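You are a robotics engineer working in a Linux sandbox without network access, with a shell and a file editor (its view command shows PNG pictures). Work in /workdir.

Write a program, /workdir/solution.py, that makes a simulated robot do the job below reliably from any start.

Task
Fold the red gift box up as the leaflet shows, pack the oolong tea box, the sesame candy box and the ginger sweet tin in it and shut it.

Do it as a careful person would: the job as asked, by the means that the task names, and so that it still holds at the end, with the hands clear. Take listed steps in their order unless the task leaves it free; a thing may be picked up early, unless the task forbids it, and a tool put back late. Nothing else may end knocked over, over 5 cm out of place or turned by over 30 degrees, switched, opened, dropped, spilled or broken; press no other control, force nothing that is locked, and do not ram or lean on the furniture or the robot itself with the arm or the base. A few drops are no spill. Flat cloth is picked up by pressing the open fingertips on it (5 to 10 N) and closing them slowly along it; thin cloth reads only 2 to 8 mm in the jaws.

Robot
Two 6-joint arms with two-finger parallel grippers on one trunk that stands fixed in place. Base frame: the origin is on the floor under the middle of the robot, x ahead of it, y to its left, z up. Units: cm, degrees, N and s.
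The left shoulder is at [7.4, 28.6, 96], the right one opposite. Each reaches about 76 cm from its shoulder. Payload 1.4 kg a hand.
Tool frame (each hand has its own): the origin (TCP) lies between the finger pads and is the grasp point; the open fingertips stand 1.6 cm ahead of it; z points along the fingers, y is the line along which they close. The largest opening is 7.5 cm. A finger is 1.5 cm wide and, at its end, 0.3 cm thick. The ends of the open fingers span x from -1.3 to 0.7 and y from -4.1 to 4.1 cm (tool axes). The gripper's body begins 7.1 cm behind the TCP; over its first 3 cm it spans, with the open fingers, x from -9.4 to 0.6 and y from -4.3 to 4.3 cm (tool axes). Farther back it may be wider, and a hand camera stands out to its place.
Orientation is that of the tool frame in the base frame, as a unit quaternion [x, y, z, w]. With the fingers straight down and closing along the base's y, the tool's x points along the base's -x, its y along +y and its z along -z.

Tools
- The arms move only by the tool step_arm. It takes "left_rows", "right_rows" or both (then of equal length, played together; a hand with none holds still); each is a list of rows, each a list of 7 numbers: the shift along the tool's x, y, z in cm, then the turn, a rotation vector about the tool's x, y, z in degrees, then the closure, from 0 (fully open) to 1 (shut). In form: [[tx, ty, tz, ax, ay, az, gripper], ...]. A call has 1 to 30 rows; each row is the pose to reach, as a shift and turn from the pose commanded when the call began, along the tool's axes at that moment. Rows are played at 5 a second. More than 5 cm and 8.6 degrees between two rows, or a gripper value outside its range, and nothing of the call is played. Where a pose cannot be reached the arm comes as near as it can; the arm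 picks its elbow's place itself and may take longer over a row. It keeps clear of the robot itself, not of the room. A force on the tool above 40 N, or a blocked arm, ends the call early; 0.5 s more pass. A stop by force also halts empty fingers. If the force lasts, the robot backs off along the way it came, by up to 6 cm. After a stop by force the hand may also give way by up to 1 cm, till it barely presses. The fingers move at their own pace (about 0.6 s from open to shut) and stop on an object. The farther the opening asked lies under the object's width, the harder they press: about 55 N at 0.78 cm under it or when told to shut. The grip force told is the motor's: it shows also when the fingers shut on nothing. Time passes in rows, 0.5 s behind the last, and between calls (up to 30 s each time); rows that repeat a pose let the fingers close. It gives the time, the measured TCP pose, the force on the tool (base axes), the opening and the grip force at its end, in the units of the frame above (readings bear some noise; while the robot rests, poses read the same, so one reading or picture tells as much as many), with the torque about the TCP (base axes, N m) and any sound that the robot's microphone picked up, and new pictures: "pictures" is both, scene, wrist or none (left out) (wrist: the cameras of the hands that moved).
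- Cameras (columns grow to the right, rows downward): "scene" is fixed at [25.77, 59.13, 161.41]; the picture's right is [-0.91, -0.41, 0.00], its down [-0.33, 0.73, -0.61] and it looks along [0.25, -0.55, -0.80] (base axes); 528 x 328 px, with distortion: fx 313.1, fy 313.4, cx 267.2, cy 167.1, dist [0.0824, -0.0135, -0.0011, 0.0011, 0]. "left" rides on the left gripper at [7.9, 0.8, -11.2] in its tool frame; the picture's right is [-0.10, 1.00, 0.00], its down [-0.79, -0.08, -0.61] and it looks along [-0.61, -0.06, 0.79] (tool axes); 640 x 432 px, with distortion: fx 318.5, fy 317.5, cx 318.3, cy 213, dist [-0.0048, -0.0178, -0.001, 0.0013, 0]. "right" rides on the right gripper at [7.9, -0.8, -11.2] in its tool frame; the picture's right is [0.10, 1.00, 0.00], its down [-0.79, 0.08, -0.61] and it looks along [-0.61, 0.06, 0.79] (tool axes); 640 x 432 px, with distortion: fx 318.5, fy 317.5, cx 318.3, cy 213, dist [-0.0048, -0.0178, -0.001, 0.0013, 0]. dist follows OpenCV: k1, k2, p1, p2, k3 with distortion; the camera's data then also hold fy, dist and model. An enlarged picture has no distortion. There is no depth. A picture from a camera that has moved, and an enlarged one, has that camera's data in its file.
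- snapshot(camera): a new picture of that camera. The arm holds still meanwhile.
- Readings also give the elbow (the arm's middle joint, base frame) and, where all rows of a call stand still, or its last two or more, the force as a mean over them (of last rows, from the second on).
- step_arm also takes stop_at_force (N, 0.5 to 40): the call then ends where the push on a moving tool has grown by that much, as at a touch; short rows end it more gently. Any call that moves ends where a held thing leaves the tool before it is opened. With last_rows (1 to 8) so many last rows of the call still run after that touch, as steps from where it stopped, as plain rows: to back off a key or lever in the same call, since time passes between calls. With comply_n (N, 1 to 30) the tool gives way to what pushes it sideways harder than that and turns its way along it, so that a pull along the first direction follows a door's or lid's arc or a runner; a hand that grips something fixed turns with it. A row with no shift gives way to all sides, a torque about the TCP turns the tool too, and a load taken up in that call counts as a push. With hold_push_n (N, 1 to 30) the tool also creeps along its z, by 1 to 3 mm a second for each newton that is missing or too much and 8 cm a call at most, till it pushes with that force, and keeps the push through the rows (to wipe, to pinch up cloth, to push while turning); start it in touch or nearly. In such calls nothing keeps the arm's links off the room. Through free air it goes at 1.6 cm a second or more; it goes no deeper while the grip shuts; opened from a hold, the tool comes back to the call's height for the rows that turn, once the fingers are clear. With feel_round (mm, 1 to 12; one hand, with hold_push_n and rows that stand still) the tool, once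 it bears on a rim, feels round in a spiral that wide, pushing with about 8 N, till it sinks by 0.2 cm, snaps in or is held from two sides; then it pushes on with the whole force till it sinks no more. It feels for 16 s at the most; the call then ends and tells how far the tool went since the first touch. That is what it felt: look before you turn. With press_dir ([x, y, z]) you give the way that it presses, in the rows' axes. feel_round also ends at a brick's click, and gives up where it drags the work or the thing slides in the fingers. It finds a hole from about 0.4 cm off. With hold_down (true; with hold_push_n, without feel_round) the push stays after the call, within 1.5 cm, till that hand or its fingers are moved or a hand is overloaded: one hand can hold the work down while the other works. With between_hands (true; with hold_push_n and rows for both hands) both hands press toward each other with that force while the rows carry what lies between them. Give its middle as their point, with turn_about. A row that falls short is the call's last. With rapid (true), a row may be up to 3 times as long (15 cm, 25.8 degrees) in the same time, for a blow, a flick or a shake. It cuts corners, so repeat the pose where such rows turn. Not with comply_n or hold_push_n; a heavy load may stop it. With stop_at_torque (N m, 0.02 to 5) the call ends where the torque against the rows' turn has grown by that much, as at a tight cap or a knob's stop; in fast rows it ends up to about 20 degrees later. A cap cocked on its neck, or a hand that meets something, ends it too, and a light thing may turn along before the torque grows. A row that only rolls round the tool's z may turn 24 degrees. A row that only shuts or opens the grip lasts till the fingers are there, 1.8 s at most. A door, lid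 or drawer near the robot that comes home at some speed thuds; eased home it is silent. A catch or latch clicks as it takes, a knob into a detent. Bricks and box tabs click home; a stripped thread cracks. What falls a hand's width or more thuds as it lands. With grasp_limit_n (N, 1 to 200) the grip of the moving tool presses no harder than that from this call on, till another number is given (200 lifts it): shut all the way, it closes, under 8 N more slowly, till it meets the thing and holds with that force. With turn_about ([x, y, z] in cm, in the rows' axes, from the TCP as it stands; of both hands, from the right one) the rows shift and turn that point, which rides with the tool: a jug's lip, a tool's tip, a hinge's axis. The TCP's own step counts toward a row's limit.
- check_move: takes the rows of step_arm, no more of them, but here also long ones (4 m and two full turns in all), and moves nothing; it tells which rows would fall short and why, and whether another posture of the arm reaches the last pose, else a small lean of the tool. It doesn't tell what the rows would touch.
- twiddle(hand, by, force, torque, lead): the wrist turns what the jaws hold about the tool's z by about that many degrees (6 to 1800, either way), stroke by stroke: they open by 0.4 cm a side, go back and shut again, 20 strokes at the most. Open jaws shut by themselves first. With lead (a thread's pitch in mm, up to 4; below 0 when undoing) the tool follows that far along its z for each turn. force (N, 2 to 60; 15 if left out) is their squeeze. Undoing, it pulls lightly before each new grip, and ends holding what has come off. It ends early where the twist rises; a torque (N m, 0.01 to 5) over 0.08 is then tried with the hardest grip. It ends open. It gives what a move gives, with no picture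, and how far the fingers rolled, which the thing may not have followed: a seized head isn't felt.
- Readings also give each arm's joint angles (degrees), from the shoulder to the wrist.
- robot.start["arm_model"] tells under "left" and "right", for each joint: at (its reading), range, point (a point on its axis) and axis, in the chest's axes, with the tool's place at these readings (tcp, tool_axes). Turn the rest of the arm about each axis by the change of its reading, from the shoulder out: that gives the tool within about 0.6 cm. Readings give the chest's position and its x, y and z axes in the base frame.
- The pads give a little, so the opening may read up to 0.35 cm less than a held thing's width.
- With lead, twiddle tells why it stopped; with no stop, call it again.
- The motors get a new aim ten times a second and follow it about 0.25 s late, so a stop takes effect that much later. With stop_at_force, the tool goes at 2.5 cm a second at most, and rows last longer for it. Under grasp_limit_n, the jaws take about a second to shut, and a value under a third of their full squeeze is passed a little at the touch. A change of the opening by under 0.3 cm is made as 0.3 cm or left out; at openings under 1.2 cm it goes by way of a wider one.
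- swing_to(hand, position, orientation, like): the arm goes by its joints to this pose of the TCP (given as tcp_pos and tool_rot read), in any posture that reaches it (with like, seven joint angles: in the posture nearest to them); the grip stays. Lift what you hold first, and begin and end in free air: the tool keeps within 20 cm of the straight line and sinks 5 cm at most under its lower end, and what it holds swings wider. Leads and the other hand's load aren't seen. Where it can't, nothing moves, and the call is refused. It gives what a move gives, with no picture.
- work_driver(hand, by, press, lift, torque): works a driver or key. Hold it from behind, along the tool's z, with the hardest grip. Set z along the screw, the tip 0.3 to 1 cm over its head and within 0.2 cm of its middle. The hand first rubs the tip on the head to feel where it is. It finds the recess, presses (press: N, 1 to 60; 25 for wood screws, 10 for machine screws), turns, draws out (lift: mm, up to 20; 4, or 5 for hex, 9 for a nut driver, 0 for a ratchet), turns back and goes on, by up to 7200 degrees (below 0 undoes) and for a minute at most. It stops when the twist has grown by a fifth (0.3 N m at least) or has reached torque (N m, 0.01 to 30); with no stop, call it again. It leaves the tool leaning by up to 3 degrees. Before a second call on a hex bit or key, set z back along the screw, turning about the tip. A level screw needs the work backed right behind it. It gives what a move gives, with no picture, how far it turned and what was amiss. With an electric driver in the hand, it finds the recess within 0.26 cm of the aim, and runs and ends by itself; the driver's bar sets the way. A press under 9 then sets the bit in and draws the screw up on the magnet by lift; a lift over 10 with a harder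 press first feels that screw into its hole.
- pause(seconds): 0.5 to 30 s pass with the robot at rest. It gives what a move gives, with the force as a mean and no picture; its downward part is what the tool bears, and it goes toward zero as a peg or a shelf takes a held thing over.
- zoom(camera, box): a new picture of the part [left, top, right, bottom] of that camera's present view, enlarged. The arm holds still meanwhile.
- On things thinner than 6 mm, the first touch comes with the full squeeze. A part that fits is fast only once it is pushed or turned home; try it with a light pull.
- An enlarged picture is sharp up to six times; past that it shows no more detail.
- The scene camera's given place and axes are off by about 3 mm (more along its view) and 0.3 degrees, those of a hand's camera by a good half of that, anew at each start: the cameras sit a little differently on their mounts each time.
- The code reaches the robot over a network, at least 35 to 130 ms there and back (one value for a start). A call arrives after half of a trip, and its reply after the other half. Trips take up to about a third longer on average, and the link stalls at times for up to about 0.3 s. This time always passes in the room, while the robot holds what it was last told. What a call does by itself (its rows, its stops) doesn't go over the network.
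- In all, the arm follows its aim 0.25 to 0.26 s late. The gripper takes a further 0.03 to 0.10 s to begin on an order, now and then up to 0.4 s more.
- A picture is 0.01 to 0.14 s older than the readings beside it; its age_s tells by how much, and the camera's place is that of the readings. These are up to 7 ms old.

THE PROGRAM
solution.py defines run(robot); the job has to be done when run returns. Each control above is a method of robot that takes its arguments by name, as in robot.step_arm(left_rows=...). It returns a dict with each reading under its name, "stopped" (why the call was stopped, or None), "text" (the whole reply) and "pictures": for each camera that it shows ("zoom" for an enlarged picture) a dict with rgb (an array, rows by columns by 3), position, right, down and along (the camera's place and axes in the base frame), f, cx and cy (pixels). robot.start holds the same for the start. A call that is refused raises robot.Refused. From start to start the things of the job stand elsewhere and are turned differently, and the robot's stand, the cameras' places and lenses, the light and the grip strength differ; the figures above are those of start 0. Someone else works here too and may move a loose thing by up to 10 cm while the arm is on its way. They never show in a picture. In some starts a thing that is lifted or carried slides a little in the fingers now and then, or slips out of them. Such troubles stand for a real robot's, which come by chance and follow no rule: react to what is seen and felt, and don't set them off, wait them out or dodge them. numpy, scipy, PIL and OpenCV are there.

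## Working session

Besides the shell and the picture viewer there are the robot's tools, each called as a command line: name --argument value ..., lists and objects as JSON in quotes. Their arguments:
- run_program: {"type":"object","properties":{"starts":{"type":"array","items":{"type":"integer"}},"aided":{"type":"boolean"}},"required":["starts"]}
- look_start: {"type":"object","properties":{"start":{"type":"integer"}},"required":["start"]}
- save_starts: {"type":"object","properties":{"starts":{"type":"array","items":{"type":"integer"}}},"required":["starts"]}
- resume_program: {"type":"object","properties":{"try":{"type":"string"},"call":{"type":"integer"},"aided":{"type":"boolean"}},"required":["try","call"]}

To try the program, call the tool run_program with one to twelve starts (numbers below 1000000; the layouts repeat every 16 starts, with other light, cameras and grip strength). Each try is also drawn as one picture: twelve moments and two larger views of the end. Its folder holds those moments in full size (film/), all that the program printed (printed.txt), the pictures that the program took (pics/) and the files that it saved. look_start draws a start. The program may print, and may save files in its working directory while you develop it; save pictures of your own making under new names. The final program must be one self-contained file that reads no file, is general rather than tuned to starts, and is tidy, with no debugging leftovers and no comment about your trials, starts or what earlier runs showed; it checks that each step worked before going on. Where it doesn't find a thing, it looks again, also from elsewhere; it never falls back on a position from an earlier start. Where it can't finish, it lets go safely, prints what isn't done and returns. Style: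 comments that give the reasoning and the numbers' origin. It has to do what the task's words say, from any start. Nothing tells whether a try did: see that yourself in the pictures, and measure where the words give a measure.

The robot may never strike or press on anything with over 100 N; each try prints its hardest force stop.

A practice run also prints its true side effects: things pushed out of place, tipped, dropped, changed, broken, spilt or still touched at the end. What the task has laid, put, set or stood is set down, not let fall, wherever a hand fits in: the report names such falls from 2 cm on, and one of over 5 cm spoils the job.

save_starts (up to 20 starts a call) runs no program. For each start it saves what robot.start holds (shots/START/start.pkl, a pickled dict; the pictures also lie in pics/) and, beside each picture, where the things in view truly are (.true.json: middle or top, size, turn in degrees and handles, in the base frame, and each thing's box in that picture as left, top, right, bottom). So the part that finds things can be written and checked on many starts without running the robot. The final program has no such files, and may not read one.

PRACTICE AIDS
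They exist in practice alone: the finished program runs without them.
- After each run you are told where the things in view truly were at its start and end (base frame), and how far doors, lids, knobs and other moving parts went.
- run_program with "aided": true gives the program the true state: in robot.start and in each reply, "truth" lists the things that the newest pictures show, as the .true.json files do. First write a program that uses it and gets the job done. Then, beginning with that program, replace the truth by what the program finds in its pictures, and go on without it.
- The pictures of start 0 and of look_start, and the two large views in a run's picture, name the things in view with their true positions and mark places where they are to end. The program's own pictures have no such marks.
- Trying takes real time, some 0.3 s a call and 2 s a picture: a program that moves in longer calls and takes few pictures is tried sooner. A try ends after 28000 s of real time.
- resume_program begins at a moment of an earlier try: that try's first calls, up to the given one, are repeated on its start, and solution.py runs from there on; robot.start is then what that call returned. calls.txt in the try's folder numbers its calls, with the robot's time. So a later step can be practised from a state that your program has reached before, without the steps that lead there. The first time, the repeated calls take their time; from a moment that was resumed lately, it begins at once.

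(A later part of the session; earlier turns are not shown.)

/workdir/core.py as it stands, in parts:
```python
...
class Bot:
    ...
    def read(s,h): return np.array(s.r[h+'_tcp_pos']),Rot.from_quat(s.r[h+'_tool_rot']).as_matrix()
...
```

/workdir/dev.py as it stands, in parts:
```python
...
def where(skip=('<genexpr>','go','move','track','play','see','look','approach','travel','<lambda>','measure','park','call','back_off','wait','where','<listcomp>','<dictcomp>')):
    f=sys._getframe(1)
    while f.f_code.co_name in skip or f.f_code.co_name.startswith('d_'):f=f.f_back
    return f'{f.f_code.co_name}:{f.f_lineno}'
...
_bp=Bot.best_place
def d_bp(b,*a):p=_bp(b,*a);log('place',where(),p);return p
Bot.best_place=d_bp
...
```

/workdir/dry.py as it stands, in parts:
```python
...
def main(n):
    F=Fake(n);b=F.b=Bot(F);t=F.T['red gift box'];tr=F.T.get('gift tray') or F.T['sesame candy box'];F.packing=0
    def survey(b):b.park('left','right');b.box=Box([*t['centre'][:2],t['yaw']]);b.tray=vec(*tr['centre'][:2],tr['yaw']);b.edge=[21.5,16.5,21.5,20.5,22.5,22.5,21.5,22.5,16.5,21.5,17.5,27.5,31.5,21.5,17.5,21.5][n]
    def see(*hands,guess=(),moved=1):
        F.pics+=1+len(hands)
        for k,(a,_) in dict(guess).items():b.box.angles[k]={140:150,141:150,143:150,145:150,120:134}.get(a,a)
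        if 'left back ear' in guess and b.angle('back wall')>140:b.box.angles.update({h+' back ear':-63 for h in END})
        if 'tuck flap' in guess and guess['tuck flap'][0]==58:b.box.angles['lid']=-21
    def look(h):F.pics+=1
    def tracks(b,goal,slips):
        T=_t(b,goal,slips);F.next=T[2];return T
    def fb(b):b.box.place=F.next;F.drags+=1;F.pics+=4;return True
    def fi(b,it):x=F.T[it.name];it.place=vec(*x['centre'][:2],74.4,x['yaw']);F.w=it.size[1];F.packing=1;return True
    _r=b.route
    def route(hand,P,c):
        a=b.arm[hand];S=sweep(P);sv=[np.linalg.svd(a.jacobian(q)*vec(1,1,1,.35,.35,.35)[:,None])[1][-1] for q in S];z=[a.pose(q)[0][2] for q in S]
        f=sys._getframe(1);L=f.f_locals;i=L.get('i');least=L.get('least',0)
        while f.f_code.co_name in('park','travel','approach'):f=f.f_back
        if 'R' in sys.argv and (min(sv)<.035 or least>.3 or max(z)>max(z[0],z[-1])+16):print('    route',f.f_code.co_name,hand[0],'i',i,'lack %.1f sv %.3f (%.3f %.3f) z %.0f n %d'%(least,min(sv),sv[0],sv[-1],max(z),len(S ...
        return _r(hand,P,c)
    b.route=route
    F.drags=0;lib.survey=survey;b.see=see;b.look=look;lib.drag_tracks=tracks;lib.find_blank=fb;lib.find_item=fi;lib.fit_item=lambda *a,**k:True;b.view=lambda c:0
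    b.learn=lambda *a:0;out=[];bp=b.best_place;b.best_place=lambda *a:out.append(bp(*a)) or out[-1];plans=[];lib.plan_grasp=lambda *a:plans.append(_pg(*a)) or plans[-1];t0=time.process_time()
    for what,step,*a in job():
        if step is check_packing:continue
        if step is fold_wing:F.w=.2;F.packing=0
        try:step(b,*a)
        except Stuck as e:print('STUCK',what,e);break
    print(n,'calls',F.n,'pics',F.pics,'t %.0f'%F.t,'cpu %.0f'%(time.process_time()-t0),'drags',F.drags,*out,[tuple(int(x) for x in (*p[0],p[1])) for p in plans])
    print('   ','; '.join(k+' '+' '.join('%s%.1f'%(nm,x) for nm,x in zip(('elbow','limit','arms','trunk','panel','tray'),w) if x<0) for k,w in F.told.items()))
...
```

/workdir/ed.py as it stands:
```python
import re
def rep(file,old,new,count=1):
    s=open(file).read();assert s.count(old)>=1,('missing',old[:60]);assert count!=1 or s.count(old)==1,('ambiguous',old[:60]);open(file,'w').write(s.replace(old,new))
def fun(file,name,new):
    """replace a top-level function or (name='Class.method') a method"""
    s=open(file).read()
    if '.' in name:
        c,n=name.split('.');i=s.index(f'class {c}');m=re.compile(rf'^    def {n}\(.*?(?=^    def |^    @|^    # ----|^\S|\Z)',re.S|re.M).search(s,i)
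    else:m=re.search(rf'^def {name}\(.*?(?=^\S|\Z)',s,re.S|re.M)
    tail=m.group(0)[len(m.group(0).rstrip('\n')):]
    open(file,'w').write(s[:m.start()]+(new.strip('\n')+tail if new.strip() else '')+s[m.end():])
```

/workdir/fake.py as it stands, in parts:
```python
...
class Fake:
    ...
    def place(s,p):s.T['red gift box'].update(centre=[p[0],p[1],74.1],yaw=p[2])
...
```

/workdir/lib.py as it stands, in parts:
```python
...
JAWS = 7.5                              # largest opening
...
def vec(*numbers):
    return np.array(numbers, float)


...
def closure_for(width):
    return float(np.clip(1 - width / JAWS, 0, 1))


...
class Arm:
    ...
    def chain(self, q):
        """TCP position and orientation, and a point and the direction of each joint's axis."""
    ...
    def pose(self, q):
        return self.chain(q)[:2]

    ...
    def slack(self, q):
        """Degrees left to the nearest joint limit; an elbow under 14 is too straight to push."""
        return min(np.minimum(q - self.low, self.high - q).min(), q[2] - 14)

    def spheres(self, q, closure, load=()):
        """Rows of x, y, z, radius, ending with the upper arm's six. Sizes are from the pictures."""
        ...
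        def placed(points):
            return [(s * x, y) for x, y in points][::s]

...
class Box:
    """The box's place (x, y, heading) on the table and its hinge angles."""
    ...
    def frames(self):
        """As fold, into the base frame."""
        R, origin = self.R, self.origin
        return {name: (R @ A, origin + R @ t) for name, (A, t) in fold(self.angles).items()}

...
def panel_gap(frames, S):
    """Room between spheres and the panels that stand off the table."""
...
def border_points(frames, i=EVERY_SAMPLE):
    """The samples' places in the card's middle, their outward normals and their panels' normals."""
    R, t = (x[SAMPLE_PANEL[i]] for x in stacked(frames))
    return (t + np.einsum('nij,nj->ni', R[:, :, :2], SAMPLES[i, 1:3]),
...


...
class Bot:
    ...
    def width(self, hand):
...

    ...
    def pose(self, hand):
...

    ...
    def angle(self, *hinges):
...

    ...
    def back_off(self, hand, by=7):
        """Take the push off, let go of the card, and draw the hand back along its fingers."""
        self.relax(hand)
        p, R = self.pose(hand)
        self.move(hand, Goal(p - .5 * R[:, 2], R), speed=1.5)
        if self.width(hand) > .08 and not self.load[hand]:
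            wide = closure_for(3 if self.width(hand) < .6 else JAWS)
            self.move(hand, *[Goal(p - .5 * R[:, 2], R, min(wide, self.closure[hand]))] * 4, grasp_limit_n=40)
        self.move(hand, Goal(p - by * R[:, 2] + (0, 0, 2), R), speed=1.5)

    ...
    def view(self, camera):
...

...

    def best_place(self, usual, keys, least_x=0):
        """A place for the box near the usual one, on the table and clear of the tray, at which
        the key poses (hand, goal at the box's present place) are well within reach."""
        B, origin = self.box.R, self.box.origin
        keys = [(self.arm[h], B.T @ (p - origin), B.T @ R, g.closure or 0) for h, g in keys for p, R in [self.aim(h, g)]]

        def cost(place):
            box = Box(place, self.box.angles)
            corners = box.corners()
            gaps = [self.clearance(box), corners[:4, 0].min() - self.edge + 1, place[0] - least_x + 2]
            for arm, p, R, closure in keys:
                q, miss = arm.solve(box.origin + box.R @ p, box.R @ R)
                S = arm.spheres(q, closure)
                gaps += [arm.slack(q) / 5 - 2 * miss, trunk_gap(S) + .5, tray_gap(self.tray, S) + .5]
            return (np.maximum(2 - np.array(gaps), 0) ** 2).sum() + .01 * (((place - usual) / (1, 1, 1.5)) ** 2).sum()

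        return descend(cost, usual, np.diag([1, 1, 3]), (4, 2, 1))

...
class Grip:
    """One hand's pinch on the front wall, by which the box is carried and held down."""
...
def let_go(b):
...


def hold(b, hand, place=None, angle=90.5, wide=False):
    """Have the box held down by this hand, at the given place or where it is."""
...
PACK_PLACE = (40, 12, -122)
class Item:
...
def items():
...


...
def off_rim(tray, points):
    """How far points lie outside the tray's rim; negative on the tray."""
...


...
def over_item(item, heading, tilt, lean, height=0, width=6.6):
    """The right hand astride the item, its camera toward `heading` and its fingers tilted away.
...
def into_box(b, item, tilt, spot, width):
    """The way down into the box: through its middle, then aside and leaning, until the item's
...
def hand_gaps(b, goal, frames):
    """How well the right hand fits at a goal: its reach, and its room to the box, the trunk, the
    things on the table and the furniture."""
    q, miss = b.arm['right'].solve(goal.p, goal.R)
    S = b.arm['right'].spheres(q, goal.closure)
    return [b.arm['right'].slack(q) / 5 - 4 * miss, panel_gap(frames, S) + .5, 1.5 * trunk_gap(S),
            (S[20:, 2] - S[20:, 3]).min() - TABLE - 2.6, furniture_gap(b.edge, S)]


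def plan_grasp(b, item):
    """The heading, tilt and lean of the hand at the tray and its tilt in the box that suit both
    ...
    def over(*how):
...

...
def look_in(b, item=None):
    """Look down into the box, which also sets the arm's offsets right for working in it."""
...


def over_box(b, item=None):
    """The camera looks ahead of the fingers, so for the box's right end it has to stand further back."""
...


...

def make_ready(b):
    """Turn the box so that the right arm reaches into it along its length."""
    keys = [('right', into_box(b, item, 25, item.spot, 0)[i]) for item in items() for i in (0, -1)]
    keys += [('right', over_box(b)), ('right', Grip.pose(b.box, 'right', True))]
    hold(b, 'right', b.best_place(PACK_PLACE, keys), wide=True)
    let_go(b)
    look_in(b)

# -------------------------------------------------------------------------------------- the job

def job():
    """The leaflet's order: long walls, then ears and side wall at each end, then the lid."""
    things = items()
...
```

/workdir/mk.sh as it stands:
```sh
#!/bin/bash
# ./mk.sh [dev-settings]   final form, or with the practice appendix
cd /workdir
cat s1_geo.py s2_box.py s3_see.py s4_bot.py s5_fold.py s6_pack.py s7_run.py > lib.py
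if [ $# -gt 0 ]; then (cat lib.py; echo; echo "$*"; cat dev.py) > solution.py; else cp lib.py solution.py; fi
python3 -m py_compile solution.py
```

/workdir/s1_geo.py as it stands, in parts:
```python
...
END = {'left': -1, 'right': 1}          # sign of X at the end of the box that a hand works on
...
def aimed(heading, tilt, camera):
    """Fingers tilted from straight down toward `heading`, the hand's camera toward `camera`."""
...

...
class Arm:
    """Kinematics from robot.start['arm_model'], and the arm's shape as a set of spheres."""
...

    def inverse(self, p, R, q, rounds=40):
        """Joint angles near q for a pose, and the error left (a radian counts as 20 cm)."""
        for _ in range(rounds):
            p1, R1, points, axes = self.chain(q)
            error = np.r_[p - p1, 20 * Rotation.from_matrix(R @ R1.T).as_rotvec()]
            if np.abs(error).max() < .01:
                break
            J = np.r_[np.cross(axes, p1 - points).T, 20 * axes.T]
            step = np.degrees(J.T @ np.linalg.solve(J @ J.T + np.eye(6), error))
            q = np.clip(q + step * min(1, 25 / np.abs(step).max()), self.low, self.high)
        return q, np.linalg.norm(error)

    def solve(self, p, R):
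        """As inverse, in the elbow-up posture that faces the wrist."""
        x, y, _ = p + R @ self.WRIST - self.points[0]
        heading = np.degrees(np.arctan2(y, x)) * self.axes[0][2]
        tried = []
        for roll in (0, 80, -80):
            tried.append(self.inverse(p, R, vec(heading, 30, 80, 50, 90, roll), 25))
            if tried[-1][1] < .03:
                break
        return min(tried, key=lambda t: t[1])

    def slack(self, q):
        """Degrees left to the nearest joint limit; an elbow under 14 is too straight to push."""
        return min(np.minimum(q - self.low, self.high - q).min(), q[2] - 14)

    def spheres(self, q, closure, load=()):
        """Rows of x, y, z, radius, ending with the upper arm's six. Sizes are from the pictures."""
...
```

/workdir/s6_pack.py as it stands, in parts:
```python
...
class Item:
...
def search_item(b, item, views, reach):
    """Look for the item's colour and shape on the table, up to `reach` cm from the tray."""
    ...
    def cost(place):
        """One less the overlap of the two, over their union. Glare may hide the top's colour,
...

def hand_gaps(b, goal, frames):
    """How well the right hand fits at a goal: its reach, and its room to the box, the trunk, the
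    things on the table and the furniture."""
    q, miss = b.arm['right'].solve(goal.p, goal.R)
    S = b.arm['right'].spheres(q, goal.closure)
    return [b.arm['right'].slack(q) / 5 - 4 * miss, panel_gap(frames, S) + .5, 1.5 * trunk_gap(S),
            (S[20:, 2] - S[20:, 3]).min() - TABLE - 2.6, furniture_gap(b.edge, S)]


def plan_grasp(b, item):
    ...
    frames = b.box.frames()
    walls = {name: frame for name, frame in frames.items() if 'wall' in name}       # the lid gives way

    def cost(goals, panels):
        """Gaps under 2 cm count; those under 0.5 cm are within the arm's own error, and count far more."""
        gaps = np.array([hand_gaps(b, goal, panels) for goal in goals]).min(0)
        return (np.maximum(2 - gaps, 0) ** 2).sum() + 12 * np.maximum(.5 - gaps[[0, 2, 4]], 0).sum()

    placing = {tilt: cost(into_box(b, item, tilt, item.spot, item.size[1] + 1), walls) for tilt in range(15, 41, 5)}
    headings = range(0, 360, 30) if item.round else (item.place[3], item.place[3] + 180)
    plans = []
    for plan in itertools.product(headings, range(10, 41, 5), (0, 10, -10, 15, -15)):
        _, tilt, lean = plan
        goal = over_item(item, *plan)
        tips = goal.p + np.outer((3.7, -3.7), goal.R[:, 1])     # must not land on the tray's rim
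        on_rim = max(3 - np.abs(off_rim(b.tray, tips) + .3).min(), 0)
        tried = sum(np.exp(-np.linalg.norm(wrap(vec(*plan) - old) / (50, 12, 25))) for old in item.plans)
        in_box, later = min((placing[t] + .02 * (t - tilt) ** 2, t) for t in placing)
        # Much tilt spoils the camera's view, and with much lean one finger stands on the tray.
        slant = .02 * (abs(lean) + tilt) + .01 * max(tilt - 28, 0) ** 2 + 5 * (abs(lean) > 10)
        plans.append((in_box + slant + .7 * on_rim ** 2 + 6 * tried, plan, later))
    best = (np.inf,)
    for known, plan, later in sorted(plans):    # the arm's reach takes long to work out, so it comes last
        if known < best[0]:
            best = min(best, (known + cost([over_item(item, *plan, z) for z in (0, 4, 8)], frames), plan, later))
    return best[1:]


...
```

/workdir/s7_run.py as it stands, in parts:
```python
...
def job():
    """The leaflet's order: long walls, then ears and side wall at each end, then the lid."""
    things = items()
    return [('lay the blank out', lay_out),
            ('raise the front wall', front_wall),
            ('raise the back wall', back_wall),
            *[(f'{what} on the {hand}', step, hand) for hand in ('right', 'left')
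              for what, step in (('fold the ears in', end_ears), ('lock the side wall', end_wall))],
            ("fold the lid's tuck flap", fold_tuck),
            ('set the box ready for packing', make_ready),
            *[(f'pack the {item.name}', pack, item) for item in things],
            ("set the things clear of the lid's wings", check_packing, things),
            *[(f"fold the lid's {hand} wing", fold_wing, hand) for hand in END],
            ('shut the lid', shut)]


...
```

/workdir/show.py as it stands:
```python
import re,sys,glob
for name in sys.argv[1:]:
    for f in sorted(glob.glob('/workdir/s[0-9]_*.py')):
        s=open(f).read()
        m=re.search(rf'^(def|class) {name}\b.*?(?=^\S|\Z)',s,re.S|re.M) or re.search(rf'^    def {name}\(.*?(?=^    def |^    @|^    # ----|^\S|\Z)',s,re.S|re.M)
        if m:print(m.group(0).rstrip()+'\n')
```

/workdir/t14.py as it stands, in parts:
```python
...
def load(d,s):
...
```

```bash
cd /workdir; cp lib.py old/lib_097.py; mkdir -p old/s097; cp s?_*.py old/s097/; python3 - <<'E'
from t14 import *
b=load('runs/096_start172',10);a=b.arm['right']
for e in (2,5,8,10,12,14,20,27):
    P=a.chain(vec(0,50,e,50,90,0))[2];print(e,'%.3f'%np.linalg.norm(P[3]-P[1]))
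E
grep -n "\.inverse(\|\.solve(" s?_*.py | grep -v linalg | cut -c1-170
```

```text
2 51.350
5 51.471
8 51.557
10 51.594
12 51.616
14 51.622
20 51.546
27 51.280
s1_geo.py:192:            tried.append(self.inverse(p, R, vec(heading, 30, 80, 50, 90, roll), 25))
s4_bot.py:95:        q, miss = arm.inverse(goal.p, goal.R, self.joints(hand), 12)
s4_bot.py:97:            q = arm.solve(goal.p, goal.R)[0]
s4_bot.py:114:                q, miss = arm.inverse(p, R, q)
s4_bot.py:216:        start = arm.inverse(*self.command[hand], self.joints(hand))[0]
s4_bot.py:217:        return start, np.clip(arm.solve(*self.aim(hand, goal))[0], arm.low + 1, arm.high - 1)
s4_bot.py:228:        commanded = self.arm[mate].inverse(*self.command[mate], self.joints(mate))[0]
s4_bot.py:251:            return np.clip(arm.inverse(p, R, q, 8)[0], arm.low + 5, arm.high - 5)
s4_bot.py:358:                q, miss = arm.solve(box.origin + box.R @ p, box.R @ R)
s5_fold.py:124:        S = [b.arm[h].spheres(b.arm[h].solve(pose.p, pose.R)[0], 1) for h in END for pose in [drag_goal(h, tracks[h][i], 0)]]
s5_fold.py:242:            q, miss = arm.solve(pose.p, pose.R)
s6_pack.py:143:    q, miss = b.arm['right'].solve(goal.p, goal.R)
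```

```bash
cd /workdir; python3 - <<'E'
from ed import *
s=open('s1_geo.py').read()
i=s.index('    def inverse(self');j=s.index('    def solve(self')
s=s[:i]+'''    def inverse(self, p, R, q, rounds=40):
        """Joint angles near q for a pose, and the error left (a radian counts as 20 cm).

        The arm is longest with the elbow at 14 degrees. The search keeps to the bent side of that,
        and as steps overshoot near it, one that does not help is taken again with more damping.
        """
        low = np.maximum(self.low, (-180, -180, 17, -180, -180, -180))
        trial, least, damping = np.clip(q, low, self.high), np.inf, 1
        for _ in range(rounds):
            p1, R1, points, axes = self.chain(trial)
            left = np.r_[p - p1, 20 * Rotation.from_matrix(R @ R1.T).as_rotvec()]
            if np.linalg.norm(left) < least:
                q, error, least, damping = trial, left, np.linalg.norm(left), max(damping / 4, 1)
                J = np.r_[np.cross(axes, p1 - points).T, 20 * axes.T]
            else:
                damping *= 8
            free = np.ones(6, bool)
            for _ in range(2):      # the other joints make up for one that is at its end
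                step = np.degrees((J * free).T @ np.linalg.solve(J * free @ J.T + damping * np.eye(6), error))
                free &= np.where(step < 0, q > low, q < self.high)
                if free.all():
                    break
            if least < .015 or np.abs(step * free).max() < .005:
                break
            trial = np.clip(q + step * min(1, 25 / np.abs(step).max()), low, self.high)
        return q, least

'''+s[j:]
open('s1_geo.py','w').write(s)
E
./mk.sh; python3 t39.py | tail; cat > t41.py <<'E'
from t14 import *
import importlib.util,time
sp=importlib.util.spec_from_file_location('o','old/lib_097.py');o=importlib.util.module_from_spec(sp);sp.loader.exec_module(o)
b=load('runs/096_start172',10)
M=pickle.load(open('runs/096_start172/step10.pkl','rb'))[1]
rng=np.random.default_rng(1)
for h in END:
  a=b.arm[h];ao=o.Arm(M['arm_model'][h],np.array(M['chest position']),h)
  P=[(vec(rng.uniform(28,66),rng.uniform(-35,35),rng.uniform(75,100)),aimed(rng.uniform(0,360),rng.uniform(0,60),rng.uniform(0,360))) for _ in range(1200)]
  t=time.time();N=[a.solve(*x) for x in P];t1=time.time();O=[ao.solve(*x) for x in P];t2=time.time()
  n=np.array([x[1] for x in N]);m=np.array([x[1] for x in O]);dq=np.array([np.abs(x[0]-y[0]).max() for x,y in zip(N,O)]);el=np.array([y[0][2] for y in O])
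  print(h,'time',t1-t,t2-t1,'both',((n<.03)&(m<.03)).sum(),'only new',((n<.03)&(m>=.03)).sum(),'only old',((n>=.03)&(m<.03)).sum(),'of these elbow>17',((n>=.03)&(m<.03)&(el>17)).sum(),'differ',((n<.03)&(m<.03)&(dq>2)).sum(),'worse',(n>m+.1).sum(),'better',(n<m-.1).sum())
  for i in np.flatnonzero((n>=.03)&(m<.03))[:5]:print(N[i],O[i])
  for i in np.flatnonzero((n<.03)&(m<.03)&(dq>2))[:5]:print('d',N[i],O[i])
E
python3 t41.py
```

```text
0
left time 10.678649187088013 17.000247716903687 both 292 only new 0 only old 0 of these elbow>17 0 differ 0 worse 9 better 880
right time 9.723349809646606 15.509090423583984 both 256 only new 0 only old 0 of these elbow>17 0 differ 0 worse 16 better 909
```

```bash
cd /workdir; sed -n 236,312p s5_fold.py; sed -n 120,130p s5_fold.py; cat > t42.py <<'E'
from t14 import *
from t30 import made
from multiprocessing import Pool
D={}
for f in sorted(glob.glob('runs/09*_start*/step9.pkl')+glob.glob('runs/08[6-9]_start*/step9.pkl'),key=lambda f:f.split('/')[1][:3]):
    D[int(f.split('start')[1].split('/')[0])%16]=f.rsplit('/',1)[0]
def one(k):
    d=D[k];b=load(d,9);T=pickle.load(open(d+'/step9.pkl','rb'))[5];out=f'{k} {d[5:]} box {b.box.place} lid {b.angle("lid"):.0f} tray {b.tray} edge {b.edge:.0f}'
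    for it in items():
        t=T[it.name];it.place=vec(*t['centre'][:2],74.4,t['yaw'])
        plan,tilt=plan_grasp(b,it);fr=b.box.frames()
        g=np.array([hand_gaps(b,over_item(it,*plan,z),fr) for z in(0,4,8)]).min(0)
        out+=f'\n     {it.name[:4]} {it.place[:2]} {vec(*plan)} {tilt} {g}'
    return out
if __name__=='__main__':
    for o in Pool(8).map(one,sorted(D)):print(o)
E
nproc; OMP_NUM_THREADS=1 python3 t42.py
```

```text
    def carry(self, goal):
        b, arm = self.b, self.b.arm[self.hand]

        def holder_gap(place):
            pose = Grip.pose(Box(place), self.hand, self.wide, self.angle)
            q, miss = arm.solve(pose.p, pose.R)
            return min(arm.slack(q) / 3 - 2 * miss, trunk_gap(arm.spheres(q, 1)) + 1.5)

        slip, goals = self.box.place - b.box.place, []
        for place in way_to(b, goal, holder_gap):
            start = self.box.place
            for self.box.place in np.linspace(start, place + slip, int(np.abs((place - start) / (2, 2, 5)).max()) + 2)[1:]:
                goals.append(self.at(self.angle, lift=.15))
        b.relax(self.hand)
        b.move(self.hand, *goals, speed=1.5, turn=4)
        p, R = b.pose(self.hand)
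        turn = to_vector(R @ goals[-1].R.T)[2]
        if abs(turn) > 12:                  # more than the arm's usual lag: it has not got there
            self.box.place[2] += turn
        short = (self.at(self.angle).p - p)[:2]
        if np.linalg.norm(short) > 2.5:
            self.box.place[:2] -= short
        b.box.place = self.box.place - slip

    def press(self, angle, force=13):
        """Hold the box down, with the front wall at this angle."""
        self.b.move(self.hand, self.at(angle, press=force), speed=1)
        self.angle = self.b.box.angles['front wall'] = angle

    def stand(self):
        """Bring the front wall exactly upright."""
        self.b.track(self.hand, self.at(max(self.angle, 86), press=5), self.at(90, press=5), speed=1)
        self.press(90, 14)

    def release(self):
        b, hand = self.b, self.hand
        b.track(hand, self.at(max(self.angle, 86), press=5), self.at(89, press=5), speed=1)
        b.relax(hand)
        b.move(hand, self.at(89))
        b.move(hand, self.at(89, closure=.4), self.at(89, closure=.4))
        b.move(hand, self.at(87, 12, .4), speed=2)


def let_go(b):
    if b.grip:
        grip, b.grip = b.grip, None
        grip.release()
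        b.park(grip.hand)


def hold(b, hand, place=None, angle=90.5, wide=False):
    """Have the box held down by this hand, at the given place or where it is."""
    def off():
        return 0 if place is None else np.abs((place - b.box.place) / (1, 1, 3)).max()

    if b.grip and (b.grip.hand, b.grip.wide) != (hand, wide):
        let_go(b)
    for tries in range(4):
        b.grip = b.grip or Grip(b, hand, wide)
        if b.grip.holds():
            far = off() > 1
            if far:
                b.grip.carry(place)
            b.grip.press(angle)
            b.see(moved=3 if far else 1)
        if not b.grip.holds():
            let_go(b)
            b.see(hand, guess={'front wall': (88, 8)}, moved=5)
        elif tries or off() < 6:
            return
    raise Stuck('the front wall slips out of the fingers')


# -------------------------------------------------------------------- the front and back walls

LINE = -5       # X at which the hands lift these walls: holder and lifter in line, or the blank turns
def drag_tracks(b, goal, slips):
    """For each hand the track of a notch, for as much of the way as both can reach and hold on.
    A track begins and ends 1.7 cm outside its notch. `slips` counts failures of each two notches."""
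    def roomy(tracks, i):
        S = [b.arm[h].spheres(b.arm[h].solve(pose.p, pose.R)[0], 1) for h in END for pose in [drag_goal(h, tracks[h][i], 0)]]
        return min(map(trunk_gap, S)) > 1.2 and sphere_gap(*S) > 4

    spots, start, options = NOTCHES[:, 0], b.box.place, []
    outside = spots + 1.7 * unit(unit(NOTCHES[:, 1:] - spots[:, None]).sum(1))
    for way, share in part_ways(b, goal):
        places = np.linspace(start, start + way, int(max(abs(way[2]) / 5, np.hypot(*way[:2]) / 2)) + 2)
2
0 096_start176 box [  40.1   11.9 -122. ] lid -20 tray [ 49. -31. 124.] edge 22
     oolo [ 54.4 -26.2] [125.  20. -10.] 20 [10.2  7.8 28.5  4.2 13.8]
     sesa [ 48.2 -30.6] [125.  25.   0.] 25 [ 9.9  9.5 20.6  4.6 10.8]
     ging [ 41.9 -35.1] [210.  15.   0.] 15 [10.5  9.5 10.5  5.   7. ]
1 096_start177 box [  41.    11.8 -121.9] lid -21 tray [ 47. -16.  16.] edge 18
     oolo [ 49.1 -23.4] [198.  20.  10.] 20 [12.3  9.5 16.6  4.2 16.9]
     sesa [ 46.8 -16.1] [198.  25.   0.] 25 [12.   5.8 12.5  4.5 19.5]
     ging [44.4 -8.7] [300.  30.   0.] 25 [ 2.7  0.7 19.5  4.3 14.1]
2 095_start146 box [  42.4   11.6 -122.1] lid -24 tray [ 43. -25.  16.] edge 22
     oolo [ 40.7 -19. ] [-164.   25.  -10.] 25 [ 8.7  8.1  4.1  4.  19.7]
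     sesa [ 42.8 -26.3] [-164.   30.    0.] 30 [ 8.   9.5  5.8  4.3 15.4]
     ging [ 44.9 -33.8] [120.  15.   0.] 15 [ 9.1  9.5 19.   5.   6.4]
3 096_start179 box [  41.7   11.9 -121.5] lid -23 tray [ 50. -10. 104.] edge 22
     oolo [56.5 -9.6] [282.  25.  10.] 25 [ 5.6  6.8 36.2  4.  12. ]
     sesa [ 49.  -11.1] [282.  25.   0.] 25 [ 5.1  2.7 27.2  4.6 16.3]
     ging [ 41.4 -12.7] [180.  15.   0.] 15 [10.6  1.6  7.3  5.  23.5]
4 096_start180 box [  41.1   11.8 -117. ] lid -22 tray [ 51. -23. 100.] edge 24
     oolo [ 56.4 -20.7] [277.  20.  10.] 20 [ 4.9  9.5 36.3  4.2 10.4]
     sesa [ 48.9 -21.7] [277.  25.   0.] 25 [ 4.3  9.5 27.6  4.6  8.8]
     ging [ 41.2 -22.7] [270.  15.   0.] 15 [ 6.6  9.5 16.6  5.   9.3]
5 089_start117 box [  41.2   10.8 -122.1] lid -21 tray [ 41. -30.   8.] edge 22
     oolo [ 40.5 -36.4] [185.  20.  10.] 20 [8.7 9.5 4.1 4.2 8. ]
     sesa [ 39.8 -28.9] [185.  25.   0.] 25 [ 7.5  9.5  1.5  4.6 14. ]
     ging [ 39.1 -21.1] [270.  15.   0.] 15 [ 7.2  7.9 13.5  5.  10.9]
6 089_start118 box [  39.9   12.  -120.6] lid -22 tray [ 53. -16. 132.] edge 22
     oolo [ 58.6 -10.9] [132.  10. -10.] 20 [ 5.   1.8 32.4  4.5  9. ]
     sesa [ 52.9 -16. ] [132.  20.   0.] 25 [ 6.1  0.6 26.7  4.8 14.4]
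     ging [ 47.1 -21.2] [210.  15.   0.] 15 [10.3  9.5 17.8  5.  17.7]
7 091_start135 box [  40.1   11.9 -122.1] lid -24 tray [ 40. -27. 136.] edge 22
     oolo [ 44.4 -20.3] [133.  20. -10.] 20 [10.2  6.6 12.3  4.2 19.5]
     sesa [ 38.8 -25.5] [133.  25.   0.] 25 [ 9.3  9.5  4.9  4.6 15.8]
     ging [ 33.2 -30.9] [240.  15. -10.] 15 [7.6 9.5 5.1 4.4 8. ]
8 095_start168 box [  40.1   11.9 -121.1] lid -23 tray [ 39. -18. 104.] edge 18
     oolo [ 46.5 -15.9] [284.  20.  10.] 20 [ 5.   5.8 20.9  4.2 15.5]
     sesa [ 39.2 -17.7] [284.  25.   0.] 25 [ 4.3  6.3 12.4  4.6 13.3]
     ging [ 31.6 -19.6] [210.  15.   0.] 15 [ 7.   8.2  2.2  5.  20.9]
9 096_start169 box [  39.6   12.  -122.1] lid -24 tray [ 41. -19.  48.] edge 22
     oolo [ 45.5 -22.7] [228.  20.  10.] 20 [11.2  9.5 15.9  4.2 13.2]
     sesa [ 39.8 -17.7] [228.  25.   0.] 25 [ 9.2  5.3  8.3  4.6 17.6]
     ging [ 34.  -12.5] [240.  15.   0.] 15 [ 9.7  1.9  4.7  5.  21.2]
10 096_start170 box [  40.2   11.7 -121.5] lid -22 tray [ 34. -27.   4.] edge 18
     oolo [ 33.8 -34.1] [185.  15.  10.] 20 [ 6.8  9.5  2.5  4.4 10.1]
     sesa [ 33.2 -26.5] [185.  20.   0.] 25 [ 5.9  9.5  1.1  4.8 16.4]
     ging [ 32.5 -18.7] [270.  15.   0.] 15 [ 8.5  7.   3.9  5.  13.3]
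11 096_start171 box [  39.5   12.3 -121.3] lid -22 tray [ 55. -29.  84.] edge 26
     oolo [ 63.7 -29.4] [267.  20.  15.] 20 [ 4.4  9.5 35.   3.8  1.8]
     sesa [ 56.1 -29. ] [ 87.  25. -10.] 25 [ 2.7  9.5 36.4  4.  13.8]
     ging [ 48.3 -28.6] [150.  15.   0.] 15 [ 9.8  9.5 18.4  5.  12.4]
12 096_start172 box [  40.3   11.9 -106.9] lid -22 tray [ 63. -25.  16.] edge 32
     oolo [ 64.2 -31.4] [194.  20.  10.] 20 [ 3.3  9.5 30.5  4.2 11.6]
     sesa [ 62.3 -24. ] [194.  25.   0.] 25 [ 8.2  9.5 32.5  4.6 17.2]
     ging [ 60.5 -16.4] [270.  15.  10.] 15 [ 4.7  9.5 33.9  4.4 15.6]
13 096_start173 box [  39.8   11.6 -120.6] lid -23 tray [ 43. -15.  84.] edge 22
     oolo [ 35.1 -15.4] [-95.  20. -10.] 20 [ 7.6  4.2  8.7  4.2 15.6]
     sesa [ 42.7 -16. ] [-95.  25.   0.] 25 [ 8.9  4.5 18.4  4.6 14.3]
     ging [ 50.5 -16.6] [180.  15.   0.] 15 [ 9.4  6.1 19.9  5.  16. ]
14 096_start174 box [  39.7   11.8 -120.9] lid -19 tray [ 34. -27. 104.] edge 16
     oolo [ 26.9 -28.1] [102.  20.  10.] 20 [ 3.9  9.5  0.8  4.2 14.4]
     sesa [ 34.4 -26.6] [102.  25.   0.] 25 [ 3.5  9.5  5.5  4.6 15.5]
     ging [ 42. -25.] [180.  15.   0.] 15 [11.   9.5  8.   5.  17.7]
15 096_start175 box [  40.3   11.8 -121.4] lid -23 tray [ 47. -20.  32.] edge 22
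     oolo [ 50.7 -26.3] [210.  20.  10.] 20 [12.4  9.5 20.1  4.2 13.7]
     sesa [ 46.9 -19.7] [210.  25.   0.] 25 [11.8  9.3 14.4  4.6 18.4]
     ging [ 43.  -12.9] [300.  20.   0.] 20 [ 2.8  2.  16.2  4.8 20.8]
```

```bash
cd /workdir; python3 - <<'E'
from ed import *
rep('s4_bot.py','''    def best_place(self, usual, keys, least_x=0):
        """A place for the box near the usual one, on the table and clear of the tray, at which
        the key poses (hand, goal at the box's present place) are well within reach."""''','''    def best_place(self, usual, keys, least_x=0, other_gap=lambda box: 9):
        """A place for the box near the usual one, on the table and clear of the tray, at which
        the key poses (hand, goal at the box's present place) are well within reach."""''')
rep('s4_bot.py','place[0] - least_x + 2]','place[0] - least_x + 2, other_gap(box)]')
rep('s4_bot.py','arm.slack(q) / 5 - 2 * miss,','arm.slack(q) / 5 - 6 * miss,')
rep('s5_fold.py','arm.slack(q) / 3 - 2 * miss','arm.slack(q) / 3 - 6 * miss')
rep('s6_pack.py','slack(q) / 5 - 4 * miss','slack(q) / 5 - 8 * miss')
rep('s4_bot.py','''            wide = closure_for(3 if self.width(hand) < .6 else JAWS)
''','''            # Round a thing in the box, jaws that open all the way would wedge themselves in.
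            wide = closure_for(3 if self.width(hand) < .6 else JAWS if self.width(hand) < 4.1 else 5.7)
''')
fun('s6_pack.py','make_ready','''def make_ready(b):
    """Turn the box so that the right arm reaches into it along its length. The lid has to keep well
    off the tray: a hand that comes down on it there tips the box over."""
    def off_tray(box):
        return (off_rim(b.tray, border_points(box.frames())[0]).min() - KEEP) / 2

    keys = [('right', into_box(b, item, 25, item.spot, 0)[i]) for item in items() for i in (0, -2)]
    keys += [('right', over_box(b)), ('right', Grip.pose(b.box, 'right', True))]
    hold(b, 'right', b.best_place(PACK_PLACE, keys, other_gap=off_tray), wide=True)
    let_go(b)
    look_in(b)
''')
E
sed -i 's/def d_bp(b,\*a):p=_bp(b,\*a)/def d_bp(b,*a,**k):p=_bp(b,*a,**k)/' dev.py
./mk.sh; cat > t42.py <<'E'
from t14 import *
import lib
from multiprocessing import Pool
D={}
for f in sorted(glob.glob('runs/09*_start*/step9.pkl')+glob.glob('runs/08[6-9]_start*/step9.pkl'),key=lambda f:f.split('/')[1][:3]):
    D[int(f.split('start')[1].split('/')[0])%16]=f.rsplit('/',1)[0]
lib.KEEP=float(sys.argv[1])
def hh(b,h,place,wide):b.box.place=place
lib.hold=hh;lib.let_go=lambda b:0;lib.look_in=lambda b:0
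def one(k):
    d=D[k];b=load(d,9);T=pickle.load(open(d+'/step9.pkl','rb'))[5]
    o=lambda:off_rim(b.tray, border_points(b.box.frames())[0]).min()
    out=f'{k} {b.box.place} off {o():.1f}';make_ready(b);out+=f' -> {b.box.place} off {o():.1f}'
    for it in items():
        t=T[it.name];it.place=vec(*t['centre'][:2],74.4,t['yaw'])
        plan,tilt=plan_grasp(b,it);fr=b.box.frames()
        g=np.array([hand_gaps(b,over_item(it,*plan,z),fr) for z in(0,4,8)]).min(0)
        e=min(b.arm['right'].solve(x.p,x.R)[0][2] for x in into_box(b,it,tilt,it.spot,5))
        out+=f' | {plan[1]} {tilt} gap {g[1]:.1f} el {e:.0f}'
    return out
if __name__=='__main__':
    for o in Pool(2).map(one,[int(x) for x in sys.argv[2:]] or sorted(D)):print(o)
E
OMP_NUM_THREADS=1 python3 t42.py 4
```

```text
0 [  40.1   11.9 -122. ] off 17.5 -> [  41.   12. -122.] off 17.1 | 20 20 gap 7.7 el 29 | 25 25 gap 9.5 el 30 | 15 15 gap 9.5 el 61
1 [  41.    11.8 -121.9] off -1.1 -> [  32.   18. -125.] off 7.6 | 25 25 gap 9.5 el 46 | 30 30 gap 9.5 el 47 | 15 15 gap 8.8 el 58
2 [  42.4   11.6 -122.1] off 5.6 -> [  42.   12. -125.] off 6.4 | 25 25 gap 8.6 el 45 | 30 30 gap 9.5 el 46 | 15 15 gap 9.5 el 57
3 [  41.7   11.9 -121.5] off -2.5 -> [  35.   16. -134.] off 4.3 | 25 25 gap 9.5 el 45 | 30 30 gap 9.5 el 46 | 15 15 gap 6.7 el 57
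4 [  41.1   11.8 -117. ] off 9.9 -> [  42.   12. -119.] off 10.0 | 25 25 gap 9.5 el 47 | 30 30 gap 9.5 el 47 | 15 15 gap 9.5 el 58
5 [  41.2   10.8 -122.1] off 10.5 -> [  42.   12. -122.] off 11.5 | 25 25 gap 9.5 el 46 | 30 30 gap 9.5 el 47 | 15 15 gap 8.9 el 58
6 [  39.9   12.  -120.6] off 7.4 -> [  40.   13. -122.] off 8.4 | 15 20 gap 1.0 el 25 | 20 25 gap 1.4 el 27 | 15 15 gap 9.5 el 60
7 [  40.1   11.9 -122.1] off 5.8 -> [  40.   12. -128.] off 7.1 | 20 20 gap 6.5 el 33 | 25 25 gap 9.5 el 34 | 15 15 gap 9.5 el 63
8 [  40.1   11.9 -121.1] off 2.9 -> [  34.   16. -122.] off 8.4 | 20 20 gap 2.0 el 35 | 25 25 gap 9.5 el 36 | 15 15 gap 9.5 el 63
9 [  39.6   12.  -122.1] off 0.7 -> [  40.   12. -104.] off 5.0 | 20 20 gap 9.5 el 41 | 25 25 gap 7.4 el 21 | 15 15 gap 6.4 el 57
10 [  40.2   11.7 -121.5] off 8.1 -> [  41.   12. -122.] off 8.3 | 15 20 gap 9.5 el 29 | 20 25 gap 9.5 el 30 | 15 15 gap 7.5 el 61
11 [  39.5   12.3 -121.3] off 13.5 -> [  40.   12. -122.] off 13.2 | 20 20 gap 9.5 el 36 | 25 25 gap 9.5 el 37 | 15 15 gap 9.5 el 64
12 [  40.3   11.9 -106.9] off 11.6 -> [  43.   10. -119.] off 9.4 | 20 20 gap 9.5 el 34 | 25 25 gap 9.5 el 34 | 15 15 gap 9.5 el 63
13 [  39.8   11.6 -120.6] off 0.2 -> [  34.   16. -104.] off 5.5 | 20 20 gap 8.9 el 41 | 25 25 gap 9.3 el 37 | 15 15 gap 9.5 el 64
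14 [  39.7   11.8 -120.9] off 10.9 -> [  41.   12. -122.] off 10.8 | 20 20 gap 9.5 el 28 | 25 25 gap 9.5 el 30 | 15 15 gap 9.5 el 61
15 [  40.3   11.8 -121.4] off 2.7 -> [  39.   12. -137.] off 6.5 | 20 20 gap 9.5 el 35 | 25 25 gap 9.5 el 36 | 15 15 gap 4.9 el 63
```

```bash
cd /workdir; python3 - <<'E'
from ed import *
fun('s6_pack.py','make_ready','''def make_ready(b, things):
    """Turn the box so that the right arm reaches into it along its length. The lid has to keep
    3 cm off that arm's grasps at the tray: a hand that comes down on it tips the box over."""
    arm, box, views = b.arm['right'], b.box, [b.view('scene'), b.view('right')]
    b.box, grasps = Box(PACK_PLACE, box.angles), []
    for item in things:
        if search_item(b, item, views, 1):
            plan, _ = plan_grasp(b, item)
            grasps += [arm.spheres(arm.solve(g.p, g.R)[0], 0) for z in (0, 4, 8) for g in [over_item(item, *plan, z)]]
        item.place = None
    b.box = box

    def lid_gap(placed):
        return panel_gap(placed.frames(), np.vstack(grasps)) - 1 if grasps else 9

    keys = [('right', into_box(b, item, 25, item.spot, 0)[i]) for item in things for i in (0, -2)]
    keys += [('right', over_box(b)), ('right', Grip.pose(b.box, 'right', True))]
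    hold(b, 'right', b.best_place(PACK_PLACE, keys, 39, lid_gap), wide=True)
    let_go(b)
    look_in(b)
''')
rep('s7_run.py',"('set the box ready for packing', make_ready)","('set the box ready for packing', make_ready, things)")
E
./mk.sh; python3 - <<'E'
s=open('/workdir/t42.py').read()
s=s.replace("lib.KEEP=float(sys.argv[1])","").replace("sys.argv[2:]","sys.argv[1:]")
s=s.replace("make_ready(b);","b.view=lambda c:0\n    def si(b,it,v,r):t=T[it.name];it.place=vec(*t['centre'][:2],74.4,t['yaw']);return True\n    lib.search_item=si;import time;t0=time.time();make_ready(b,items());out+=' %.0fs'%(time.time()-t0);")
open('/workdir/t42.py','w').write(s)
E
OMP_NUM_THREADS=1 python3 t42.py; python3 show.py fold_tuck fold_wing shut
```

```text
0 [  40.1   11.9 -122. ] off 17.5 2s -> [  41.   12. -122.] off 17.1 | 20 20 gap 7.7 el 29 | 25 25 gap 9.5 el 30 | 15 15 gap 9.5 el 61
1 [  41.    11.8 -121.9] off -1.1 3s -> [  39.   14. -125.] off 1.9 | 25 25 gap 9.5 el 47 | 30 30 gap 8.9 el 47 | 15 15 gap 1.8 el 58
2 [  42.4   11.6 -122.1] off 5.6 1s -> [  42.   12. -122.] off 6.1 | 25 25 gap 8.5 el 46 | 30 30 gap 9.5 el 47 | 15 15 gap 9.5 el 58
3 [  41.7   11.9 -121.5] off -2.5 2s -> [  41.   14. -113.] off -0.7 | 25 25 gap 6.6 el 40 | 30 30 gap 4.2 el 37 | 15 15 gap 3.9 el 51
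4 [  41.1   11.8 -117. ] off 9.9 1s -> [  40.   12. -131.] off 11.1 | 20 20 gap 9.5 el 32 | 25 25 gap 3.2 el 33 | 15 15 gap 9.5 el 62
5 [  41.2   10.8 -122.1] off 10.5 1s -> [  42.   12. -122.] off 11.5 | 25 25 gap 9.5 el 46 | 30 30 gap 9.5 el 47 | 15 15 gap 8.9 el 58
6 [  39.9   12.  -120.6] off 7.4 3s -> [  38.   14. -128.] off 11.8 | 20 20 gap 2.8 el 26 | 25 25 gap 1.7 el 28 | 15 15 gap 9.5 el 60
7 [  40.1   11.9 -122.1] off 5.8 1s -> [  40.   12. -122.] off 5.9 | 20 20 gap 6.7 el 36 | 25 25 gap 9.5 el 37 | 15 15 gap 9.5 el 64
8 [  40.1   11.9 -121.1] off 2.9 1s -> [  40.   12. -122.] off 3.0 | 20 20 gap 6.0 el 36 | 25 25 gap 6.5 el 37 | 15 15 gap 8.1 el 64
9 [  39.6   12.  -122.1] off 0.7 2s -> [  42.   12. -119.] off 2.9 | 25 25 gap 9.5 el 47 | 25 25 gap 5.6 el 19 | 15 15 gap 4.0 el 58
10 [  40.2   11.7 -121.5] off 8.1 1s -> [  41.   12. -122.] off 8.3 | 15 20 gap 9.5 el 29 | 20 25 gap 9.5 el 30 | 15 15 gap 7.5 el 61
11 [  39.5   12.3 -121.3] off 13.5 3s -> [  40.   12. -122.] off 13.2 | 20 20 gap 9.5 el 36 | 25 25 gap 9.5 el 37 | 15 15 gap 9.5 el 64
12 [  40.3   11.9 -106.9] off 11.6 3s -> [  43.   10. -119.] off 9.4 | 20 20 gap 9.5 el 34 | 25 25 gap 9.5 el 34 | 15 15 gap 9.5 el 63
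13 [  39.8   11.6 -120.6] off 0.2 1s -> [  40.   12. -122.] off 0.5 | 20 20 gap 4.6 el 36 | 25 25 gap 4.8 el 37 | 15 15 gap 6.5 el 64
14 [  39.7   11.8 -120.9] off 10.9 1s -> [  41.   12. -122.] off 10.8 | 20 20 gap 9.5 el 28 | 25 25 gap 9.5 el 30 | 15 15 gap 9.5 el 61
15 [  40.3   11.8 -121.4] off 2.7 1s -> [  40.   12. -131.] off 4.7 | 20 20 gap 9.5 el 32 | 25 25 gap 9.5 el 33 | 15 15 gap 3.4 el 62
def fold_tuck(b):
    """Fold the tuck flap while bending the lid back, which opens the box for packing. The flap is
    left springy (about 58): its push on the front wall is what will keep the lid shut."""
    hold(b, 'right', wide=True)
    for _ in range(4):
        attempt(b, 'left', twist_tuck)
        if b.angle('tuck flap') > 45 and b.angle('lid') < -4:
            b.park('left')
            return
    raise Stuck('the tuck flap does not stay folded')

def fold_wing(b, hand):
    lid = None      # as it rests before the push

    def entry(angle):
        nonlocal lid
        lid = b.angle('lid')
        return [wing(angle - 10, radius=8.5), wing(angle - 14, radius=7), wing(angle - 20)]

    def wing(angle, *how, **more):
        return on_wing(b, hand, angle, *how, lid=lid, **more)

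    keys = [(hand, wing(a, radius=r)) for a, r in ((-10, 8.5), (60, 4), (150, 4))]
    keys += [(h, Grip.pose(b.box, h, True)) for h in END]
    hold(b, OTHER[hand], b.best_place((42.5, 12, -91), keys), wide=True)
    fold_flap(b, hand, hand + ' lid wing', wing, entry, {'lid': 9})
    b.park(hand)

def shut(b):
    def one_try(choosy):
        if b.angle('lid') > 70:
            return attempt(b, 'left', press_again)
        for _ in range(2):
            if b.angle('lid') > 0:
                open_lid(b)
        keys = [astride(b, b.angle('back wall', 'lid'), b.angle('tuck flap'), back=4),
                astride(b, 100, 115), astride(b, 159, 115), Grip.pose(b.box, 'left', True)]
        place = b.best_place((40, 11, -91), [('left', goal) for goal in keys])
        for _ in range(2):      # a carry falls short by up to 2.5 cm, more than the reach over the flap allows
            hold(b, 'left', place, wide=True)
        let_go(b)
        return attempt(b, 'left', close_lid, choosy)

    for tries in range(5):
        home = one_try(choosy=tries < 2)
        b.see('left', guess={'lid': (88, 30), 'tuck flap': (90, 20)}, moved=2)
        if home and b.angle('lid') > 70:        # it has not sprung up again
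            b.box.angles.update({'lid': 90, 'tuck flap': 90})
            b.park('left')
            return
    raise Stuck('the lid does not stay shut')
```

```bash
cd /workdir; python3 - <<'E'
from ed import *
rep('s6_pack.py','def hand_gaps(b, goal, frames):','def hand_gaps(b, goal, frames, margin):')
rep('s6_pack.py','slack(q) / 5 - 8 * miss, panel_gap(frames, S) + .5,','slack(q) / 7 - 8 * miss, panel_gap(frames, S) - margin,')
rep('s6_pack.py','def cost(goals, panels):','def cost(goals, panels, margin):')
rep('s6_pack.py','hand_gaps(b, goal, panels) for','hand_gaps(b, goal, panels, margin) for')
rep('s6_pack.py',"    placing = {tilt: cost(into_box(b, item, tilt, item.spot, item.size[1] + 1), walls) for tilt in range(15, 41, 5)}","    placing = {t: cost(into_box(b, item, t, item.spot, item.size[1] + 1), walls, -.5) for t in range(15, 41, 5)}")
rep('s6_pack.py','for z in (0, 4, 8)], frames), plan, later))','for z in (0, 4, 8)], frames, 1), plan, later))')
rep('s6_pack.py','for item in things for i in (0, -2)]','for item in things for i in (0, -1)]')
E
./mk.sh; sed -i 's/hand_gaps(b,over_item(it,\*plan,z),fr)/hand_gaps(b,over_item(it,*plan,z),fr,0)/; s/{plan\[1\]} {tilt} gap/{vec(*plan)} {tilt} r {g[0]:.1f} gap/' t42.py; OMP_NUM_THREADS=1 python3 t42.py | sed 's/off [-0-9.]*//g; s/\.\]/]/g; s/  */ /g'
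```

```text
0 [ 40.1 11.9 -122. ] 2s -> [ 41. 12. -122] | [125. 20. -10] 20 r 7.3 gap 7.2 el 29 | [125. 25. 0] 25 r 7.0 gap 9.0 el 30 | [210. 15. 0] 15 r 7.4 gap 9.0 el 61
1 [ 41. 11.8 -121.9] 6s -> [ 40. 13. -125] | [198. 25. 10] 25 r 8.5 gap 9.0 el 48 | [198. 25. 0] 25 r 8.6 gap 7.2 el 24 | [300. 30. 10] 25 r 1.8 gap 2.2 el 80
2 [ 42.4 11.6 -122.1] 1s -> [ 42. 12. -122] | [-164. 25. -10] 25 r 6.2 gap 8.0 el 46 | [-164. 30. 0] 30 r 5.7 gap 9.0 el 47 | [120. 15. 0] 15 r 6.5 gap 9.0 el 58
3 [ 41.7 11.9 -121.5] 2s -> [ 40. 14. -116] | [282. 25. 10] 25 r 4.0 gap 7.6 el 44 | [282. 30. 0] 30 r 3.6 gap 4.3 el 45 | [180. 15. 0] 15 r 7.5 gap 3.2 el 56
4 [ 41.1 11.8 -117. ] 2s -> [ 42. 12. -119] | [277. 25. 10] 25 r 3.1 gap 9.0 el 47 | [277. 30. 0] 30 r 2.7 gap 9.0 el 47 | [270. 15. 0] 15 r 4.7 gap 9.0 el 58
5 [ 41.2 10.8 -122.1] 1s -> [ 42. 12. -122] | [185. 25. 10] 25 r 5.5 gap 9.0 el 46 | [185. 30. -10] 30 r 4.8 gap 9.0 el 47 | [270. 15. 0] 15 r 5.2 gap 8.4 el 58
6 [ 39.9 12. -120.6] 4s -> [ 39. 13. -125] | [132. 10. -10] 20 r 3.5 gap 2.9 el 32 | [132. 15. 0] 25 r 3.9 gap 2.3 el 34 | [210. 15. 0] 15 r 7.4 gap 9.0 el 62
7 [ 40.1 11.9 -122.1] 1s -> [ 40. 12. -122] | [133. 20. -10] 20 r 7.3 gap 6.2 el 36 | [133. 25. 0] 25 r 6.6 gap 9.0 el 37 | [240. 15. -10] 15 r 5.4 gap 9.0 el 64
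8 [ 40.1 11.9 -121.1] 1s -> [ 40. 12. -122] | [284. 20. 10] 20 r 3.6 gap 5.5 el 36 | [284. 25. 0] 25 r 3.0 gap 6.0 el 37 | [210. 15. 0] 15 r 5.0 gap 7.6 el 64
9 [ 39.6 12. -122.1] 3s -> [ 41. 12. -122] | [228. 20. 10] 20 r 8.0 gap 8.8 el 29 | [228. 25. 0] 25 r 6.5 gap 4.7 el 30 | [240. 20. 0] 20 r 6.2 gap 2.9 el 72
10 [ 40.2 11.7 -121.5] 2s -> [ 41. 12. -122] | [185. 15. 10] 20 r 4.8 gap 9.0 el 29 | [185. 20. 0] 25 r 4.2 gap 9.0 el 30 | [270. 15. 0] 15 r 6.1 gap 7.0 el 61
11 [ 39.5 12.3 -121.3] 3s -> [ 40. 12. -122] | [267. 20. 15] 20 r 3.1 gap 9.0 el 36 | [ 87. 25. -10] 25 r 1.9 gap 9.0 el 37 | [150. 15. 0] 15 r 7.0 gap 9.0 el 64
12 [ 40.3 11.9 -106.9] 2s -> [ 40. 12. -101] | [194. 20. 10] 20 r 2.3 gap 9.0 el 42 | [194. 30. 0] 30 r 7.6 gap 9.0 el 44 | [270. 15. 10] 15 r 3.3 gap 9.0 el 55
13 [ 39.8 11.6 -120.6] 1s -> [ 40. 12. -122] | [-95. 20. -10] 20 r 5.4 gap 4.1 el 36 | [-95. 25. 0] 25 r 6.3 gap 4.3 el 37 | [180. 15. 0] 15 r 6.7 gap 6.0 el 64
14 [ 39.7 11.8 -120.9] 1s -> [ 41. 12. -122] | [102. 20. 10] 20 r 2.8 gap 9.0 el 28 | [102. 25. 0] 25 r 2.5 gap 9.0 el 30 | [180. 15. 0] 15 r 7.8 gap 9.0 el 61
15 [ 40.3 11.8 -121.4] 2s -> [ 40. 13. -119] | [210. 20. 10] 20 r 8.9 gap 9.0 el 27 | [210. 25. 0] 25 r 8.4 gap 9.0 el 29 | [300. 20. 0] 20 r 2.0 gap 2.3 el 71
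```

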